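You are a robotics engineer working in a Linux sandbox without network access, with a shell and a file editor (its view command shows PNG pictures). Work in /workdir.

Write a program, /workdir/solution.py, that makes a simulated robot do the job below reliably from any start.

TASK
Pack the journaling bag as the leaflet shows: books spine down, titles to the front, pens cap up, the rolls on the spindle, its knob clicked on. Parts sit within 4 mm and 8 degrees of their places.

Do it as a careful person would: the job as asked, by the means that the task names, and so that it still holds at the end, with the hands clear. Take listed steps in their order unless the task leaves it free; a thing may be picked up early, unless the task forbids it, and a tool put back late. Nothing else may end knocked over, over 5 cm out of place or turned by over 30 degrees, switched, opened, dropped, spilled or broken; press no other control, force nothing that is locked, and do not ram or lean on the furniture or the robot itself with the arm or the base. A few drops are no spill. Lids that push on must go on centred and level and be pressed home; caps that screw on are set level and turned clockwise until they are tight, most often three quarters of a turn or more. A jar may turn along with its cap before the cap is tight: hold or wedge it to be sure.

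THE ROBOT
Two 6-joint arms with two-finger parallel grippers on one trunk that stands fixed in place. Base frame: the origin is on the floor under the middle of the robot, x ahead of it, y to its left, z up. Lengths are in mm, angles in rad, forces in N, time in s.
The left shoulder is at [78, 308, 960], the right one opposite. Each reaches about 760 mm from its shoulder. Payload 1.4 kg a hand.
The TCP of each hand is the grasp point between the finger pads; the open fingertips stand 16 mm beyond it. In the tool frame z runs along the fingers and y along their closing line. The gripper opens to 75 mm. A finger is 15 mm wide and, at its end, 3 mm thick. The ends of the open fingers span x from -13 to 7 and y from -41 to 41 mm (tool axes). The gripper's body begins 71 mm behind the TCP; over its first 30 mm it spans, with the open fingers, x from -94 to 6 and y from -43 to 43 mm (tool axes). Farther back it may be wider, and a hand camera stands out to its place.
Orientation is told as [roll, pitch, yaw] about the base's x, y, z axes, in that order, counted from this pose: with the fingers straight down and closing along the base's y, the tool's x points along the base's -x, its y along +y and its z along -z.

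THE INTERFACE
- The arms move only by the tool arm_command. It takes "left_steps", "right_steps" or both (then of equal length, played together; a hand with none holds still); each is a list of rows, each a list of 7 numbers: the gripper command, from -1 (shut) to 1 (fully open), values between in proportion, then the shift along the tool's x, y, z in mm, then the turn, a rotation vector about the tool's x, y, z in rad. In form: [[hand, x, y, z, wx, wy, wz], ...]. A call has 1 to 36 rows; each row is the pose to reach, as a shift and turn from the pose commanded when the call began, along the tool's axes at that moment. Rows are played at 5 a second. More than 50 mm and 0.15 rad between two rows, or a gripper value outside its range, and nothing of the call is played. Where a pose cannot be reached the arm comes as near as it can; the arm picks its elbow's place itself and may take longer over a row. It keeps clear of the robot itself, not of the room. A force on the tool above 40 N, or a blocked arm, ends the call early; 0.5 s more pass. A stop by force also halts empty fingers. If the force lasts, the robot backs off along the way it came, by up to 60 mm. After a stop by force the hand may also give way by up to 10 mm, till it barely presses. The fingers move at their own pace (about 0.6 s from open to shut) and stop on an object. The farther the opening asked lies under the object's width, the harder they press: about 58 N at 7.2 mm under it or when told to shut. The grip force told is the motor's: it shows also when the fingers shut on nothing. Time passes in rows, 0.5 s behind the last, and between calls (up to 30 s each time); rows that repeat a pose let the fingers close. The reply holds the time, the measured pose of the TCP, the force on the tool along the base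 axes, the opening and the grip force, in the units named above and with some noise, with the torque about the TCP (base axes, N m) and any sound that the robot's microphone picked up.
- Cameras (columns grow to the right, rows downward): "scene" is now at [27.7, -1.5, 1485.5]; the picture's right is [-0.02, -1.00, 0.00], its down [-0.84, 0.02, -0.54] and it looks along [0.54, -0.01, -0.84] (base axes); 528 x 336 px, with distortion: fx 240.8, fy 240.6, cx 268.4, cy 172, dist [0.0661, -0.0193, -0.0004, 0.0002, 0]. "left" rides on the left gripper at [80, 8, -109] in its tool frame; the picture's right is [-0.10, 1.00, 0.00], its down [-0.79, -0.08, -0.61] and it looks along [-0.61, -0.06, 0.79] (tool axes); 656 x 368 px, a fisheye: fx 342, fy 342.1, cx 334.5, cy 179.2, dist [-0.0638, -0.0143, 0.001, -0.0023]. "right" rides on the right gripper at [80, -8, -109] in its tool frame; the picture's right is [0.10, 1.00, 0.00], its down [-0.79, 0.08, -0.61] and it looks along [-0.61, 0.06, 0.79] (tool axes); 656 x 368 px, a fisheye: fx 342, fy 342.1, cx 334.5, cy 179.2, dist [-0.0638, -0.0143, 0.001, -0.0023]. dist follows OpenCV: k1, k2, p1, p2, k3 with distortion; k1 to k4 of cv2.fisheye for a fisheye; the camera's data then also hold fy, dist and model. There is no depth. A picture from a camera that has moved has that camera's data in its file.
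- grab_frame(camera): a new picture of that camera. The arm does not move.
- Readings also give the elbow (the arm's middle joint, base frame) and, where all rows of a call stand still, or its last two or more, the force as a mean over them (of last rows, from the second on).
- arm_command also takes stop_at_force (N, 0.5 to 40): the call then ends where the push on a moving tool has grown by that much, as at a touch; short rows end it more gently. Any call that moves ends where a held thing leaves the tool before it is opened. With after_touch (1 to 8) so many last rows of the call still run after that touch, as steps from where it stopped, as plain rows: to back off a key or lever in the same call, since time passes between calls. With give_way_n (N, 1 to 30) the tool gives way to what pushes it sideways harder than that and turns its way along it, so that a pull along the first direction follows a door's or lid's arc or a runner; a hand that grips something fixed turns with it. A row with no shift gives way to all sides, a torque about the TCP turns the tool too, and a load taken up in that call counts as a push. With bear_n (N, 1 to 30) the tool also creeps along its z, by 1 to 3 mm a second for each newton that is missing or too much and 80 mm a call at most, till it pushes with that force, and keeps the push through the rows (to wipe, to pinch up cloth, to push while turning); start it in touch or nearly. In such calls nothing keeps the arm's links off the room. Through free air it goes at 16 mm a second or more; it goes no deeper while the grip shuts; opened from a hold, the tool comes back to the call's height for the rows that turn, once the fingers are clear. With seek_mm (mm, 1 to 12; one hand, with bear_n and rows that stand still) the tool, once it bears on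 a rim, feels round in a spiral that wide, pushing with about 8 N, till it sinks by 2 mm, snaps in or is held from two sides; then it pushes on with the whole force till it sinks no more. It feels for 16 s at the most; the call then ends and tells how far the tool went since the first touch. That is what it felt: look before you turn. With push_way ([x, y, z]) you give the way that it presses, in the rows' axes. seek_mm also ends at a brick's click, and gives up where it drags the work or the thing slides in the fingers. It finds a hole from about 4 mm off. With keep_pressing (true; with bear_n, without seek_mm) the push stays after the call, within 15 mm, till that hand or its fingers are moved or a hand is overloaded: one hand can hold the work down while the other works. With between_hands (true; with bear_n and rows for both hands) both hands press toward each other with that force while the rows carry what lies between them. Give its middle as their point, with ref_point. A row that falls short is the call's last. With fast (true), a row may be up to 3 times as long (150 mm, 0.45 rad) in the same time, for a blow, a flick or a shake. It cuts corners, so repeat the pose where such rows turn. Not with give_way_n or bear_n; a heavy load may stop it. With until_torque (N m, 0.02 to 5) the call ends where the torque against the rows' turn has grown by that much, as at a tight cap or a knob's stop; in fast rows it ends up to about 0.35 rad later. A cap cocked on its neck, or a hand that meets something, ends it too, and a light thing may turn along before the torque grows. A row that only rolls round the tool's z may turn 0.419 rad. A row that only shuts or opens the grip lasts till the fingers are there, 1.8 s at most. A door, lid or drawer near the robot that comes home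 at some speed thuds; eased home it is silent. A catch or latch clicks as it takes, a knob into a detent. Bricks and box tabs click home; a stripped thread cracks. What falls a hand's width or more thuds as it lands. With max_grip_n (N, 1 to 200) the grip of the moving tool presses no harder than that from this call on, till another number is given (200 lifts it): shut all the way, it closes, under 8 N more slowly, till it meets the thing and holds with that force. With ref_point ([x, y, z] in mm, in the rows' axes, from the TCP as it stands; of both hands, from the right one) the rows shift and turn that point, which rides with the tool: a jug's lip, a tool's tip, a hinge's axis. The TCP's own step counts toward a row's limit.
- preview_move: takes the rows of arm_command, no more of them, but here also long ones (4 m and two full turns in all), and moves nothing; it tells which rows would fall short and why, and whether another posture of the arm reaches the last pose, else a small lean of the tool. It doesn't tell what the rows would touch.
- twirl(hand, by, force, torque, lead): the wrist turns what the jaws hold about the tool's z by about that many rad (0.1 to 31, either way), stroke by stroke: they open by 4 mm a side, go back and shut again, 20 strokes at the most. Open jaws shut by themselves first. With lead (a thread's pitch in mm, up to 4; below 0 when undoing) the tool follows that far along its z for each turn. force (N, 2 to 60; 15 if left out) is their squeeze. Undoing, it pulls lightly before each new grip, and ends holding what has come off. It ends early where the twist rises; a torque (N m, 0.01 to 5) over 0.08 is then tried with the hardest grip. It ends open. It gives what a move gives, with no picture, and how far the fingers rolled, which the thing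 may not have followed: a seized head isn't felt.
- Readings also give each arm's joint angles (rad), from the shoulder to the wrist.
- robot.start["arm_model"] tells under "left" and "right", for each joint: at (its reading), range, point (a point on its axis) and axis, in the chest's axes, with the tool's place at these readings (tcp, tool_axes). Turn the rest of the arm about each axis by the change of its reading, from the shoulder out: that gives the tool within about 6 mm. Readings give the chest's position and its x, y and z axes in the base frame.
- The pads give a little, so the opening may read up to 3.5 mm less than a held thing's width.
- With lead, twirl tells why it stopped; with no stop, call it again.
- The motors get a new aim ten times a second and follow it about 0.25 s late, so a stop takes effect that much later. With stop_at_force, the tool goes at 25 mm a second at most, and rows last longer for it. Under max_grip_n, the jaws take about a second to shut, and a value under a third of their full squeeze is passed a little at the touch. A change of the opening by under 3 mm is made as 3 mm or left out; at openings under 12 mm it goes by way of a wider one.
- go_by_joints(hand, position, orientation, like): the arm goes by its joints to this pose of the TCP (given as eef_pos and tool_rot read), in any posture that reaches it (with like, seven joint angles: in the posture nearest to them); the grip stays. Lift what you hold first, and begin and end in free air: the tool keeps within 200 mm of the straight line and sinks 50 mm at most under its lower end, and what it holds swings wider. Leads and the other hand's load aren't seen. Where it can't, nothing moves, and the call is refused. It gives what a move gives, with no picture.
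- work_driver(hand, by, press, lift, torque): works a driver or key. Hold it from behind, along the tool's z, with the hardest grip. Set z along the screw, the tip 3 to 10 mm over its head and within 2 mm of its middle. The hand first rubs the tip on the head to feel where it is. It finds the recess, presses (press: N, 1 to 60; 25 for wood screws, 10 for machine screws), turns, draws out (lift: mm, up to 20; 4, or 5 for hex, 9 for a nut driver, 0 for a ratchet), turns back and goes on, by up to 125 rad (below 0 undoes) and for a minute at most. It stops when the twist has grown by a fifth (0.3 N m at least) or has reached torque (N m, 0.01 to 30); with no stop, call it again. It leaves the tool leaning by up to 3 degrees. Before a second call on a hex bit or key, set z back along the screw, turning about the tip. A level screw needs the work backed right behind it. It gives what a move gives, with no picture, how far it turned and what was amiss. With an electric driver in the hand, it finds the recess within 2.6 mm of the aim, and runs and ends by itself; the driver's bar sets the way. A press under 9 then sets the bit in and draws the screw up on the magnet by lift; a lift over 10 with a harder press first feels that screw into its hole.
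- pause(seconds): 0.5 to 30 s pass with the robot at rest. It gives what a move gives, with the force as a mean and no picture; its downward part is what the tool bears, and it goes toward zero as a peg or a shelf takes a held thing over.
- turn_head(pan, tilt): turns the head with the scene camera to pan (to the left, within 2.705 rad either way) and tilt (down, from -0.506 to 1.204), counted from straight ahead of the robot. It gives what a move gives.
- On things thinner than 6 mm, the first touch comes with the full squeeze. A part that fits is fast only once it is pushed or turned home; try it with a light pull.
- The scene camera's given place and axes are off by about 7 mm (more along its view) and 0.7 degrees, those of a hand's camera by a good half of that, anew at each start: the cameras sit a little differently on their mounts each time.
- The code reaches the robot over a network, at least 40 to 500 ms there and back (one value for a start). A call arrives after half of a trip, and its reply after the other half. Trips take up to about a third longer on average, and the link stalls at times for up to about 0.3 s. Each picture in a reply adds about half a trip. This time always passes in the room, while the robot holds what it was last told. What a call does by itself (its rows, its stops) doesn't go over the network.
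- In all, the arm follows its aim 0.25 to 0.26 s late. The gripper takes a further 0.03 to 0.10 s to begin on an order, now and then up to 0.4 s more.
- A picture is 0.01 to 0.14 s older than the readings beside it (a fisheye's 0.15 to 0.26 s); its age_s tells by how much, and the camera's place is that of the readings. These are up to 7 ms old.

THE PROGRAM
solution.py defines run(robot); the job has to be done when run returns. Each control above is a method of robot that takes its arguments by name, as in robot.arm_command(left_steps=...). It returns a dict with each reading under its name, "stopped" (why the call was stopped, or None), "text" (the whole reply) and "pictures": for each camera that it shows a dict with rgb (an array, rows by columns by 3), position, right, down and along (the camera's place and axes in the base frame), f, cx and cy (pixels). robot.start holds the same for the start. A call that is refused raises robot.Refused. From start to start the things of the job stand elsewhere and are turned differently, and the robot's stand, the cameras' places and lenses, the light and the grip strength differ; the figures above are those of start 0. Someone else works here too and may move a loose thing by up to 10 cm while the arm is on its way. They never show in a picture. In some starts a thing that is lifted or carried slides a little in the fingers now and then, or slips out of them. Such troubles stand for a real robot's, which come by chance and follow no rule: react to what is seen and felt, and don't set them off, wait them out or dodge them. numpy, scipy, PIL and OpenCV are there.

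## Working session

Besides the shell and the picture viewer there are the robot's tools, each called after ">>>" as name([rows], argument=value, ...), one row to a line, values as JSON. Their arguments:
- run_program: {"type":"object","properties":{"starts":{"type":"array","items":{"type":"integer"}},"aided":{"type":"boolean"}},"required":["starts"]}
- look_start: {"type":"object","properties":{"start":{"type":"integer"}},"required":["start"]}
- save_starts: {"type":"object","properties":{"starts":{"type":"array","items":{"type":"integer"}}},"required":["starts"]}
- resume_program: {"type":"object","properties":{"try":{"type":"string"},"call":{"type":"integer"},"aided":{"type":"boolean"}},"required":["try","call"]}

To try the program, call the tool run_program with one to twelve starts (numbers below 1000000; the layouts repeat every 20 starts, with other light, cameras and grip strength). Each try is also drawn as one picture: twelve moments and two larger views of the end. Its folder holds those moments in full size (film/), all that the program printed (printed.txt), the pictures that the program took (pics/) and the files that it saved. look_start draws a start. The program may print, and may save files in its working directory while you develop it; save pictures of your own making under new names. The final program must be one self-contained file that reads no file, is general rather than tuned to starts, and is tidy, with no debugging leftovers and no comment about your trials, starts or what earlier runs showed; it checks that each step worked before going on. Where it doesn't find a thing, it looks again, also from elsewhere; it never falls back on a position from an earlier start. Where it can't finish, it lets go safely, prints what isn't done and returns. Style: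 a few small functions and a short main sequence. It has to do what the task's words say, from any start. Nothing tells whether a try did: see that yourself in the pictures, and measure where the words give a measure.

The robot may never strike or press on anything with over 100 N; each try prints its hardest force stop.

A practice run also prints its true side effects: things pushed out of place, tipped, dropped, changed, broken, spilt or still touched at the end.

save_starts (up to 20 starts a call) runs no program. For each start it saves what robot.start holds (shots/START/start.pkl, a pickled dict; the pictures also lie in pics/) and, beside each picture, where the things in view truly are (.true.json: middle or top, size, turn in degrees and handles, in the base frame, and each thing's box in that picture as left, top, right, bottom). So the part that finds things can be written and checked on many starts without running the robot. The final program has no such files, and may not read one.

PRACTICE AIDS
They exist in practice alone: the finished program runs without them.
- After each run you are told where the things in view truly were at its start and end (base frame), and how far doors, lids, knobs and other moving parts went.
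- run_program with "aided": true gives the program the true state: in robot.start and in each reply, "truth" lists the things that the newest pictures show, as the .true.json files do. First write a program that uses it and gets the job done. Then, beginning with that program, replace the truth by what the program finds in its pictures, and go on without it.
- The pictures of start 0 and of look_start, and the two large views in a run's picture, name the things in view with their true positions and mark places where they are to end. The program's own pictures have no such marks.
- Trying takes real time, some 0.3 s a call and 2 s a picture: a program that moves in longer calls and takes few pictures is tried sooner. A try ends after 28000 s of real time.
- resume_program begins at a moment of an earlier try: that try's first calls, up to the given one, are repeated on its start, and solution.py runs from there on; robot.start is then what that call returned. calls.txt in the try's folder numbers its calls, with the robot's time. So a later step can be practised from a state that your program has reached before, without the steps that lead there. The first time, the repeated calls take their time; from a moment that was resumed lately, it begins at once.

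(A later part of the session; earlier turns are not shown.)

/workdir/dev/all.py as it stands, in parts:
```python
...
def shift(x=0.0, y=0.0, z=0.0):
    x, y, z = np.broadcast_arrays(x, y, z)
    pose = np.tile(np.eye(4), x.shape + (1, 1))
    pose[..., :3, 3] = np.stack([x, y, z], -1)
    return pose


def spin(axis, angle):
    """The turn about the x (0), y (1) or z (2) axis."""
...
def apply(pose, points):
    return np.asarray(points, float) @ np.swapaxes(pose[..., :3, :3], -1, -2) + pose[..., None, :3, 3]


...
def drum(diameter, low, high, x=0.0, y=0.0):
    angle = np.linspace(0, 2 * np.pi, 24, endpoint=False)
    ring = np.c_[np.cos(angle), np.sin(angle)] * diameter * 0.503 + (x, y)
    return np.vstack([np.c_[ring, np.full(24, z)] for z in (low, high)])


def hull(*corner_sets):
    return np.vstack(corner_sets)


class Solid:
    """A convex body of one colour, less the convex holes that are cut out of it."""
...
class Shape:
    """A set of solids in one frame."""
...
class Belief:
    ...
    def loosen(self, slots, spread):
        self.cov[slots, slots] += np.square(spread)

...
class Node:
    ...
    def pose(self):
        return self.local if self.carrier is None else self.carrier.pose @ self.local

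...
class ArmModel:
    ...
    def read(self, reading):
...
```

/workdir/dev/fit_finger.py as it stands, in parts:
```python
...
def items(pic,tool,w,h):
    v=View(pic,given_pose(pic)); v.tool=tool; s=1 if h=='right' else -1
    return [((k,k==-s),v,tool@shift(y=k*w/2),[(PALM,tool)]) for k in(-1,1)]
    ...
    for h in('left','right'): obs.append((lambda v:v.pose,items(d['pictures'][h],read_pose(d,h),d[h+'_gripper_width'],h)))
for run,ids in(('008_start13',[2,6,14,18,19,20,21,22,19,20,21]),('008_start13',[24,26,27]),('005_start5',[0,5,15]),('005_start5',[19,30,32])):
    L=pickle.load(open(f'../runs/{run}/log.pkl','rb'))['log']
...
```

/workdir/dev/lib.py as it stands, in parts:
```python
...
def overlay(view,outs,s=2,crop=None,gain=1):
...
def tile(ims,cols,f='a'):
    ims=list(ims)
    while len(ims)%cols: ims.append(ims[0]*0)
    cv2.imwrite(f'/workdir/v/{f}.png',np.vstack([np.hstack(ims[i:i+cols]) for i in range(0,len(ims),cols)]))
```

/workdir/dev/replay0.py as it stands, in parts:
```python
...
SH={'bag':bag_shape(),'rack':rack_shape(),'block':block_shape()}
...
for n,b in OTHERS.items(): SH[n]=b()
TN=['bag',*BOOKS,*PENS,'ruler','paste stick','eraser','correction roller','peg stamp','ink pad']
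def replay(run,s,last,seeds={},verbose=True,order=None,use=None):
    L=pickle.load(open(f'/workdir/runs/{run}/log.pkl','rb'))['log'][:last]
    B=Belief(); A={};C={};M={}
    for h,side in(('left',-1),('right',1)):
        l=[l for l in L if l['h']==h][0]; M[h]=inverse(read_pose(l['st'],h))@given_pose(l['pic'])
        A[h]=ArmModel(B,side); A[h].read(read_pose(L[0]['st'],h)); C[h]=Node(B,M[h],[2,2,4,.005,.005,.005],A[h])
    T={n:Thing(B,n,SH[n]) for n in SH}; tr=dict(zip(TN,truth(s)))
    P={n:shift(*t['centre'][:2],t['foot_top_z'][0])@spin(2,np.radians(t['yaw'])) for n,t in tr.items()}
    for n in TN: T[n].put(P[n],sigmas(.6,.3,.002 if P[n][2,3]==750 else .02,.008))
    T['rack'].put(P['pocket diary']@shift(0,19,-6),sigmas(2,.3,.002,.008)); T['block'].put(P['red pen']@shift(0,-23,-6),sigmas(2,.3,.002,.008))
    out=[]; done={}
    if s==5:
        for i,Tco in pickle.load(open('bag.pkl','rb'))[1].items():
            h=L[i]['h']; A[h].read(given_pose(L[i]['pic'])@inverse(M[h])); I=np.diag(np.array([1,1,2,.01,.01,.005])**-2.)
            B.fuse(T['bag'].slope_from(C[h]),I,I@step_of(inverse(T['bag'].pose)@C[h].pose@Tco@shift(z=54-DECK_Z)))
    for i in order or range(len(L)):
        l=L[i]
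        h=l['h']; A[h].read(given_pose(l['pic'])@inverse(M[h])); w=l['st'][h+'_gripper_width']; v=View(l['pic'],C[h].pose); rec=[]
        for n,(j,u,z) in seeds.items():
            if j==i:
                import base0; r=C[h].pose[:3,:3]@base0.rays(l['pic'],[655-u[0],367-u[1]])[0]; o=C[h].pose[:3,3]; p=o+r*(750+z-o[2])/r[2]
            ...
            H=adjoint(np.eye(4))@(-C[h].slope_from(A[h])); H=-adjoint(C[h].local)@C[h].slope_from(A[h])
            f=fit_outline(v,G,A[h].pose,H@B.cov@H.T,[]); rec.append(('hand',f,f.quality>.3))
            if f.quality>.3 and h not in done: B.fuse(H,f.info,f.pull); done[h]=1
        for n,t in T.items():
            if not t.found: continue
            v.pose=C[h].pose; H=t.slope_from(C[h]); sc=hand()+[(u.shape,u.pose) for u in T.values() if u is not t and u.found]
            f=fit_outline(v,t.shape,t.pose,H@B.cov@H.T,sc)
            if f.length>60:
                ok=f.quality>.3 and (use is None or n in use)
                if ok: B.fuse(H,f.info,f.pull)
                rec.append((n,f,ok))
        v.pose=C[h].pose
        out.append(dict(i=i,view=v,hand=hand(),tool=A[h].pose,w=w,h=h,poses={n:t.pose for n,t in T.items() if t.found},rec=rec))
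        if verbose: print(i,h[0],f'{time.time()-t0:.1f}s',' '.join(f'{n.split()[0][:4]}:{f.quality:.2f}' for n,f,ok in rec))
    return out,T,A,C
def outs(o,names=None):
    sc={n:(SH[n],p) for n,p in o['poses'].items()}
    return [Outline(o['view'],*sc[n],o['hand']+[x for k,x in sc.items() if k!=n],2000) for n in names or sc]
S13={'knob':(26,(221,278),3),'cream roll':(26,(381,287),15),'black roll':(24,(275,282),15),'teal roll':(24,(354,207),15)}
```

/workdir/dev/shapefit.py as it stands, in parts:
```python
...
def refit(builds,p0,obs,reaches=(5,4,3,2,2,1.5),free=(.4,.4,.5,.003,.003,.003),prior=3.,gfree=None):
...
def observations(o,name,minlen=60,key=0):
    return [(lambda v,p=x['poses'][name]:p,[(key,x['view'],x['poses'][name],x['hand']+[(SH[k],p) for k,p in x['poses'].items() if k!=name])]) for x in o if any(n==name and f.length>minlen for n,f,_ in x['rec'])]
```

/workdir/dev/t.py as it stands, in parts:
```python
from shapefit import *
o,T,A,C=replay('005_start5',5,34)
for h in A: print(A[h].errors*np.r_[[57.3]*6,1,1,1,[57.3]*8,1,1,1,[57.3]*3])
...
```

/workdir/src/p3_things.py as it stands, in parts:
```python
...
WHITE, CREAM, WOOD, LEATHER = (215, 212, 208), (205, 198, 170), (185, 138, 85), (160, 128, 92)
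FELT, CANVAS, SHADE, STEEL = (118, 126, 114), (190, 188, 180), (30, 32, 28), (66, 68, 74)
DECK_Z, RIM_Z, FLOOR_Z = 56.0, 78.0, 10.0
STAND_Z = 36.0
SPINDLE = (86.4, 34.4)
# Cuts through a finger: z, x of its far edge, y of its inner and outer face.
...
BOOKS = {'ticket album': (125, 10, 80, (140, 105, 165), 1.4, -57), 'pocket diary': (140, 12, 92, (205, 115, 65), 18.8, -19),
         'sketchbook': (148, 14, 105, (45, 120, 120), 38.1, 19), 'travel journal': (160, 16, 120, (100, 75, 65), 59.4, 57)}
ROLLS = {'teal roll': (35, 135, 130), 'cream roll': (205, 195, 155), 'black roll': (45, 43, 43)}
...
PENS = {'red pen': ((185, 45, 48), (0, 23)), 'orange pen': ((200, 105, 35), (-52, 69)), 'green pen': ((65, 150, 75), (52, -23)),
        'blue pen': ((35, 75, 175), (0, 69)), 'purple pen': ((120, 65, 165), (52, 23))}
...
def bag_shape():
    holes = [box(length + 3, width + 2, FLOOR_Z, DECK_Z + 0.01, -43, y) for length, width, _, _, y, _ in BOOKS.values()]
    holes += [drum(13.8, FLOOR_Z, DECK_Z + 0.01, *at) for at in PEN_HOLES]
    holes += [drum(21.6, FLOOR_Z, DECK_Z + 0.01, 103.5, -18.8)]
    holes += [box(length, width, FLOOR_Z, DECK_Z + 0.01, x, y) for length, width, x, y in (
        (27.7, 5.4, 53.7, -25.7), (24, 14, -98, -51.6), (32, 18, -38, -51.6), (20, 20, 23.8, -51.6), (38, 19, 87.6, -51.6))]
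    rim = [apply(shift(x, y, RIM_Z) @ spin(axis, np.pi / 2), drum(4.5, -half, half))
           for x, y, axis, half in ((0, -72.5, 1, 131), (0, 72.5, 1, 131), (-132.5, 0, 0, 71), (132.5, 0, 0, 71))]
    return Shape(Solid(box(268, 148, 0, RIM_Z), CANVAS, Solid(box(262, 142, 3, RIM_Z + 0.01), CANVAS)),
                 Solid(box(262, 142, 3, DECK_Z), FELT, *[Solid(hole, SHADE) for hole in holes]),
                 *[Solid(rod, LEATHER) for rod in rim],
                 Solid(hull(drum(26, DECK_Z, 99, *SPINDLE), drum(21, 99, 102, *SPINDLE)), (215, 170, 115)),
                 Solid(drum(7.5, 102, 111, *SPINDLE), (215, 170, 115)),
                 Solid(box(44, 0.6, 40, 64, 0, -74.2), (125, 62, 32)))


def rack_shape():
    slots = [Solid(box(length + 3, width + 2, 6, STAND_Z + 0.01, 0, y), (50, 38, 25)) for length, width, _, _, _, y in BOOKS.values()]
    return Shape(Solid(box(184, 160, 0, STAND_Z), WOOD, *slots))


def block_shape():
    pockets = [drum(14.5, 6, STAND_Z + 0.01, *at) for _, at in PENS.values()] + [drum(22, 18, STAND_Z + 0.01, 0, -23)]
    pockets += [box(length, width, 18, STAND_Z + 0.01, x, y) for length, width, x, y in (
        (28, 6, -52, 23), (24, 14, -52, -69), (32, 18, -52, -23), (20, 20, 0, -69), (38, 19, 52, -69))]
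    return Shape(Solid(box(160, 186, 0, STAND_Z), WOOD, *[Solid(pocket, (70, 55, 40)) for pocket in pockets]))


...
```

View /workdir/v/a.png

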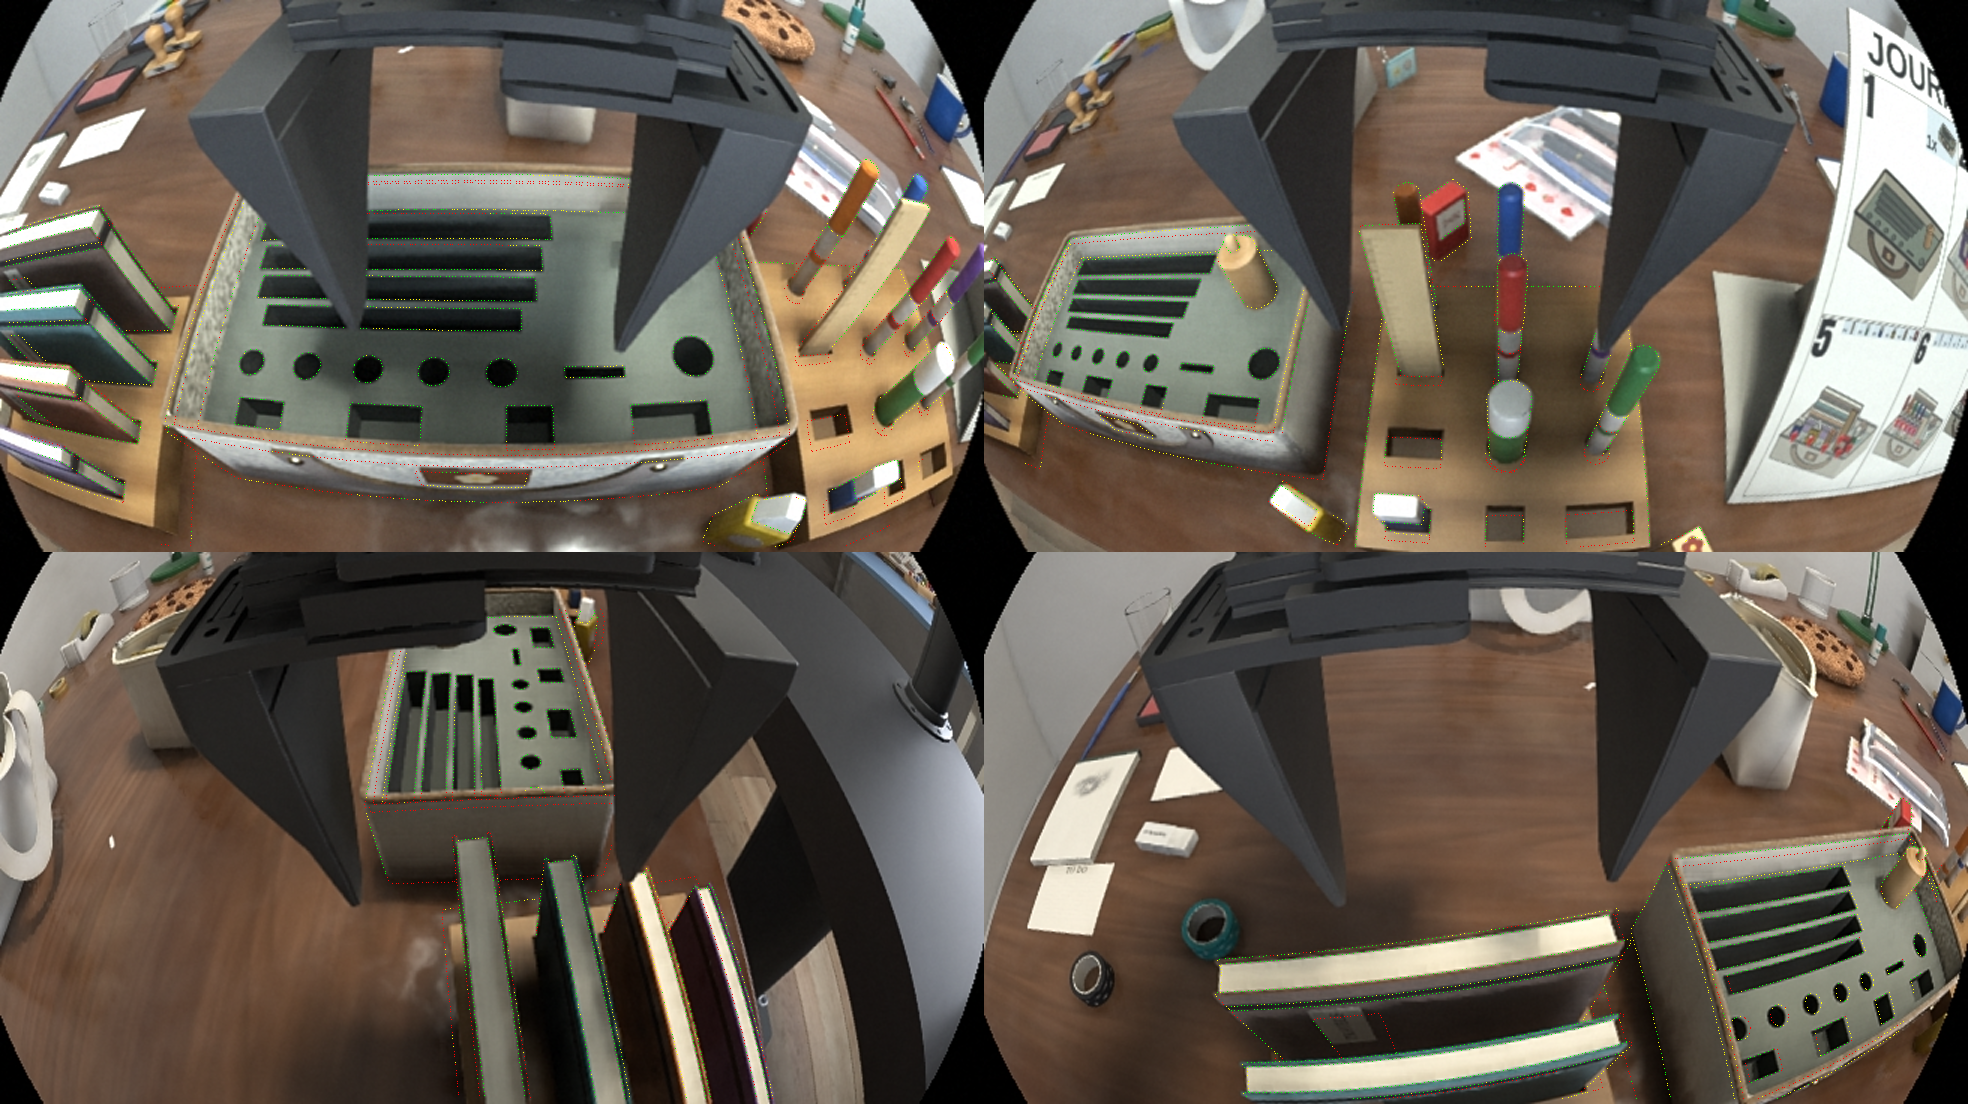

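```bash
cd /workdir/dev && python - <<'E'
s=open('replay0.py').read()
s=s.replace("    out=[]; done={}\n","    out=[]; done={}\n    for n in('bag','rack','block'): B.loosen(T[n].slots[2:3],[ZL])\n").replace("def replay(","ZL=4\ndef replay(").replace("ok=f.quality>.3 and","ok=f.quality>(.15 if n in('rack','block') else .3) and")
open('replay0.py','w').write(s)
E
cat > fit_all.py <<'E'
from shapefit import *
o5,T5,A,C=replay('005_start5',5,34,verbose=False)
print({n:T5[n].pose[:3,3] for n in('bag','rack','block')})
o13,T13,A,C=replay('008_start13',13,33,S13,verbose=False,order=[14,15,16,17,1,*range(2,14),18,32,31,30,29,28,0,24,25,26,27,24])
print({n:T13[n].pose[:3,3] for n in('bag','rack','block')})
for x in o13: print(x['i'],' '.join(f'{n.split()[0][:4]}:{f.quality:.2f}' for n,f,ok in x['rec'] if n.split()[0] in('bag','knob','teal','cream','black','ink','peg','correction','travel')),end=' | ')
o=o5+o13
def bag(zr,rx,ry,rd,wx,wy,z0,ix,iy,sx,sy,sd,sz,sd2,sz2,pd,pz,lw,l0,l1,ly):
    holes=[h.raw if hasattr(h,'raw') else h.corners for h in SH['bag'].solids[1].holes]
    rim=[apply(shift(x,y,zr)@spin(axis,np.pi/2),drum(rd,-half,half)) for x,y,axis,half in((0,-ry,1,131),(0,ry,1,131),(-rx,0,0,71),(rx,0,0,71))]
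    return Shape(Solid(box(wx,wy,z0,zr),CANVAS,Solid(box(ix,iy,13,zr+.01),CANVAS)),Solid(box(ix,iy,13,DECK_Z),FELT,*[Solid(h,SHADE) for h in holes]),*[Solid(r,LEATHER) for r in rim],
      Solid(hull(drum(sd,DECK_Z,sz,sx,sy),drum(sd2,sz,sz2,sx,sy)),(215,170,115)),Solid(drum(pd,sz2,pz,sx,sy),(215,170,115)),Solid(box(lw,.6,l0,l1,0,ly),(125,62,32)))
print('\nbag'); refit({0:bag},dict(zr=82,rx=132.5,ry=72.5,rd=4.5,wx=268,wy=148,z0=2,ix=262,iy=142,sx=86.4,sy=34.4,sd=26,sz=99,sd2=21,sz2=102,pd=7.5,pz=111,lw=44,l0=40,l1=64,ly=-74.2),observations(o,'bag'),(6,5,4,3,3,2,2,1.5))
def rack(L,W,y0,z0,z1,dl,dw): return Shape(Solid(box(L,W,z0,z1,0,y0),WOOD,*[Solid(box(l+dl,w+dw,6,z1+.01,0,y),(50,38,25)) for l,w,_,_,_,y in BOOKS.values()]))
print('rack'); refit({0:rack},dict(L=184,W=160,y0=0,z0=0,z1=36,dl=3,dw=2),observations(o,'rack'),(8,6,5,4,3,2,2,1.5))
def block(L,W,y0,z0,z1,pd,sd):
    pk=[drum(pd,6,z1+.01,*at) for _,at in PENS.values()]+[drum(sd,18,z1+.01,0,-23)]+[box(l,w,18,z1+.01,x,y) for l,w,x,y in((28,6,-52,23),(24,14,-52,-69),(32,18,-52,-23),(20,20,0,-69),(38,19,52,-69))]
    return Shape(Solid(box(L,W,z0,z1,0,y0),WOOD,*[Solid(p,(70,55,40)) for p in pk]))
print('block'); refit({0:block},dict(L=160,W=186,y0=0,z0=0,z1=36,pd=14.5,sd=22),observations(o,'block'),(8,6,5,4,3,2,2,1.5))
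pickle.dump(o,open('/tmp/o.pkl','wb'))
E
python fit_all.py
```

```text
{'bag': array([382.14, -44.56, 750.79]), 'rack': array([327.78, 224.92, 734.63]), 'block': array([ 344.96, -294.25,  749.7 ])}
{'bag': array([462.84, -48.86, 751.78]), 'rack': array([416.3 , 210.46, 749.2 ]), 'block': array([ 429.69, -323.77,  750.18])}
14 bag:0.43 trav:0.28 corr:0.28 | 15 bag:0.42 | 16 bag:0.39 corr:0.27 ink:0.53 | 17 ink:0.38 | 1 bag:0.36 trav:0.41 corr:0.37 peg:0.48 | 2 bag:0.30 corr:0.28 | 3 bag:0.24 trav:0.45 corr:0.24 peg:0.44 ink:0.39 | 4 bag:0.33 corr:0.29 peg:0.27 | 5 bag:0.48 trav:0.34 corr:0.26 | 6 bag:0.26 trav:0.55 corr:0.27 peg:0.42 ink:0.43 | 7 bag:0.24 corr:0.33 peg:0.47 | 8 bag:0.47 peg:0.51 | 9 bag:0.25 corr:0.37 peg:0.40 | 10 bag:0.25 trav:0.37 peg:0.52 | 11 bag:0.30 corr:0.37 ink:0.44 | 12 bag:0.29 corr:0.37 peg:0.38 ink:0.32 | 13 bag:0.40 corr:0.30 ink:0.42 | 18 bag:0.39 corr:0.45 peg:0.38 ink:0.41 | 32 bag:0.43 trav:0.07 corr:0.03 | 31 trav:0.13 | 30 bag:0.44 trav:0.05 | 29 bag:0.32 trav:0.26 peg:0.14 | 28 bag:0.38 trav:0.08 | 0 bag:0.23 trav:0.31 peg:0.22 | 24 bag:0.16 trav:0.36 teal:0.28 blac:0.30 | 25 trav:0.33 teal:0.28 blac:0.28 | 26 trav:0.47 teal:0.29 crea:0.23 blac:0.43 knob:0.25 | 27 teal:0.30 crea:0.45 blac:0.32 knob:0.20 | 24 bag:0.16 trav:0.37 teal:0.29 blac:0.31 | 
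bag
 q 0.45 n 57  zr=85.6, rx=131.9, ry=72.7, rd=4.5, wx=265.7, wy=145.2, z0=3.0, ix=257.8, iy=144.6, sx=85.5, sy=33.4, sd=27.2, sz=99.5, sd2=22.3, sz2=102.6, pd=7.9, pz=111.6, lw=43.3, l0=41.6, l1=67.4, ly=-73.9
rack
 q 0.27 n 36  L=181.8, W=156.0, y0=-1.7, z0=-0.8, z1=39.5, dl=6.3, dw=1.3
block
 q 0.27 n 36  L=159.4, W=175.2, y0=0.8, z0=1.8, z1=37.8, pd=11.3, sd=22.2
```

```bash
cd /workdir && python - <<'E'
s=open('src/p3_things.py').read()
s=s.replace("56.0, 78.0, 10.0","56.0, 85.0, 10.0").replace("STAND_Z = 36.0","STAND_Z = 38.0").replace("(86.4, 34.4)","(85.5, 33.4)").replace("box(268, 148, 0, RIM_Z), CANVAS, Solid(box(262, 142, 3,","box(267, 147, 0, RIM_Z), CANVAS, Solid(box(261, 143, 3,").replace("Solid(box(262, 142, 3, DECK_Z)","Solid(box(261, 143, 3, DECK_Z)").replace("-132.5, 0, 0, 71), (132.5","-132, 0, 0, 71), (132").replace("drum(26, DECK_Z, 99, *SPINDLE), drum(21, 99, 102,","drum(26.6, DECK_Z, 99, *SPINDLE), drum(22, 99, 102,").replace("box(44, 0.6, 40, 64, 0, -74.2)","box(44, 0.6, 41, 67, 0, -73.8)").replace("box(184, 160, 0","box(182, 154, 0").replace("box(160, 186, 0","box(160, 176, 0")
open('src/p3_things.py','w').write(s)
s=open('dev/replay0.py').read(); s=s.replace("ZL=4","ZL=1").replace("(.15 if n in('rack','block') else .3)","(.25 if n in('rack','block') else .2 if n in seeds else .3)"); open('dev/replay0.py','w').write(s)
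s=open('dev/fit_all.py').read(); s=s.replace("18,32,31,30,29,28,0,24","18,30,29,28,24,25,0,24").replace("zr=82","zr=85").replace("L=184,W=160,y0=0,z0=0,z1=36","L=182,W=154,y0=0,z0=0,z1=38").replace("L=160,W=186,y0=0,z0=0,z1=36","L=160,W=176,y0=0,z0=0,z1=38").replace("sx=86.4,sy=34.4","sx=85.5,sy=33.4")
s=s.replace("pickle.dump(o,open('/tmp/o.pkl','wb'))","""
def book(name,dl,dw,dh,c,pl,ph,b0,b1,lx,lw,l0,l1):
    length,width,height,colour=BOOKS[name][:4]; length+=dl; width+=dw; height+=dh
    return Shape(*[Solid(box(length,c,0,height,0,s*(width-c)/2),colour) for s in(-1,1)],Solid(box(length-pl,width-2*c,2,height-ph),CREAM),Solid(box(length,.3,height-b0,height-b1,0,-width/2),(55,52,50)),Solid(box(lw,.3,l0,l1,lx,-width/2),CREAM))
for n,(l,w,h,*_) in BOOKS.items():
    print(n,end=''); refit({0:functools.partial(book,n)},dict(dl=0,dw=0,dh=0,c=1.5,pl=3,ph=1.5,b0=15,b1=11,lx=-.23*l,lw=.18*l,l0=.2*h,l1=.75*h),observations(o,n),(5,4,3,2,2,1.5),prior=2)
def pen(colour,d,rd,r0,r1,cd,c0,c1,td,top): return Shape(Solid(drum(d,0,c0),WHITE),Solid(drum(rd,r0,r1),colour),Solid(hull(drum(cd,c0,c1),drum(td,c1,top)),colour))
print('pen',end=''); refit({n:functools.partial(pen,PENS[n][0]) for n in PENS},dict(d=12,rd=12.3,r0=66,r1=70,cd=13,c0=87,c1=133,td=10,top=135),sum([observations(o,n,key=n) for n in PENS],[]),(5,4,3,2,2,1.5))
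F={'paste stick':(lambda d,z,D,c,td,top:Shape(Solid(drum(d,0,z),(70,130,60)),Solid(hull(drum(D,z,c),drum(td,c,top)),WHITE)),dict(d=20,z=62,D=20,c=84,td=18,top=85)),
'eraser':(lambda l,w,z,L,W,top:Shape(Solid(box(l,w,0,z),(35,70,140)),Solid(box(L,W,z,top),WHITE)),dict(l=22,w=12,z=42,L=21.4,W=11.4,top=60)),
'correction roller':(lambda l,w,z0,z,L,W,L2,top,x:Shape(Solid(box(l,w,z0,z),(205,165,25)),Solid(hull(box(L,W,z,z+1),box(L2,W,top-1,top,x)),WHITE)),dict(l=30,w=16,z0=0,z=52,L=26,W=10,L2=9,top=72,x=0)),
'peg stamp':(lambda l,w,z0,z,d:Shape(Solid(box(l,w,z0,z),(205,160,105)),Solid(drum(d,z,z+.6),(135,50,42))),dict(l=18,w=18,z0=0,z=60,d=13)),
'ink pad':(lambda l,w,z0,z,L,a,b:Shape(Solid(box(l,w,z0,z),(185,48,42)),Solid(box(L,w+.4,a,b),WHITE)),dict(l=36,w=17,z0=0,z=54,L=26,a=24,b=46)),
'ruler':(lambda l,w,z:Shape(Solid(box(l,w,0,z),(215,200,150))),dict(l=26,w=4,z=150)),
'knob':(lambda d,z,D,top:Shape(Solid(drum(d,0,z),(100,68,46)),Solid(drum(D,z,top),(108,66,40))),dict(d=34,z=3,D=17,top=17))}
for n,(f,p) in F.items(): print(n,end=''); refit({0:f},p,observations(o,n),(5,4,3,2,2,1.5))
def roll(colour,D,h,c,d): return Shape(Solid(drum(D,0,h),colour,Solid(drum(c,-.01,h+.01),CREAM)),Solid(drum(c,0,h),CREAM,Solid(drum(d,-.01,h+.01),(150,145,130))))
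for n in ROLLS: print(n,end=''); refit({0:functools.partial(roll,ROLLS[n])},dict(D=38,h=15,c=30,d=27.5),observations(o,n),(5,4,3,2,2,1.5),free=(1,1,.5,.003,.003,.003))
tile([overlay(x['view'],outs(x),1.5) for x in o13 if x['i'] in(26,29,16,6)],2)
""")
open('dev/fit_all.py','w').write(s)
E
cd dev; python fit_all.py | grep -v '^14 bag'
```

```text
{'bag': array([382.11, -45.11, 751.05]), 'rack': array([326.79, 220.9 , 741.1 ]), 'block': array([ 349.77, -294.19,  748.15])}
{'bag': array([463.52, -48.66, 749.04]), 'rack': array([412.93, 208.22, 750.15]), 'block': array([ 429.66, -323.36,  748.09])}
bag
 q 0.48 n 59  zr=85.9, rx=131.2, ry=73.0, rd=5.2, wx=265.0, wy=145.7, z0=3.0, ix=261.1, iy=144.8, sx=85.1, sy=33.3, sd=27.1, sz=99.5, sd2=22.1, sz2=102.5, pd=7.8, pz=111.5, lw=43.7, l0=41.9, l1=67.7, ly=-74.4
rack
 q 0.32 n 38  L=179.6, W=151.3, y0=-0.9, z0=-1.4, z1=37.8, dl=4.6, dw=3.2
block
 q 0.39 n 35  L=159.7, W=175.0, y0=0.0, z0=4.3, z1=39.0, pd=12.8, sd=22.4
ticket album q 0.31 n 25  dl=-0.7, dw=0.4, dh=0.7, c=1.5, pl=3.5, ph=2.4, b0=15.3, b1=10.1, lx=-27.3, lw=22.1, l0=16.1?, l1=60.8?
pocket diary q 0.34 n 28  dl=-0.2, dw=0.1, dh=1.0, c=1.3, pl=3.8, ph=2.4, b0=15.6, b1=10.5, lx=-30.6, lw=22.1, l0=18.4?, l1=72.9
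sketchbook q 0.33 n 37  dl=-0.6, dw=0.4, dh=0.8, c=1.7, pl=3.4, ph=1.7, b0=15.3, b1=10.0, lx=-33.0, lw=23.3?, l0=20.4?, l1=80.1
travel journal q 0.47 n 38  dl=-0.6, dw=0.3, dh=0.4, c=1.6, pl=3.6, ph=1.5, b0=15.1, b1=9.7, lx=-34.8, lw=22.2, l0=22.9?, l1=88.0
pen q 0.45 n 109  d=11.7, rd=12.0, r0=60.4, r1=70.9?, cd=12.5, c0=88.4, c1=133.5, td=9.1?, top=135.9
paste stick q 0.51 n 20  d=18.7, z=60.7, D=19.9, c=84.5, td=17.9?, top=85.9?
eraser q 0.52 n 16  l=21.4, w=11.3, z=41.7, L=20.0, W=10.5, top=60.4
correction roller q 0.47 n 24  l=28.6, w=14.4, z0=1.6, z=51.2, L=25.1, W=11.4, L2=7.8, top=72.7, x=-0.2
peg stamp q 0.43 n 14  l=17.7, w=17.8, z0=2.1, z=60.1, d=11.8
ink pad q 0.47 n 33  l=35.1, w=15.9, z0=1.5, z=54.8, L=26.6, a=22.7, b=46.0?
ruler q 0.40 n 27  l=25.3, w=1.5, z=152.3
knob q 0.38 n 2  d=38.0, z=3.7?, D=17.5, top=18.6?
teal roll q 0.40 n 8  D=41.3, h=16.1, c=32.5, d=32.1
cream roll q 0.41 n 2  D=43.5, h=4.8?, c=32.3, d=32.3
black roll q 0.59 n 8  D=42.6, h=13.7, c=34.2, d=30.0
```

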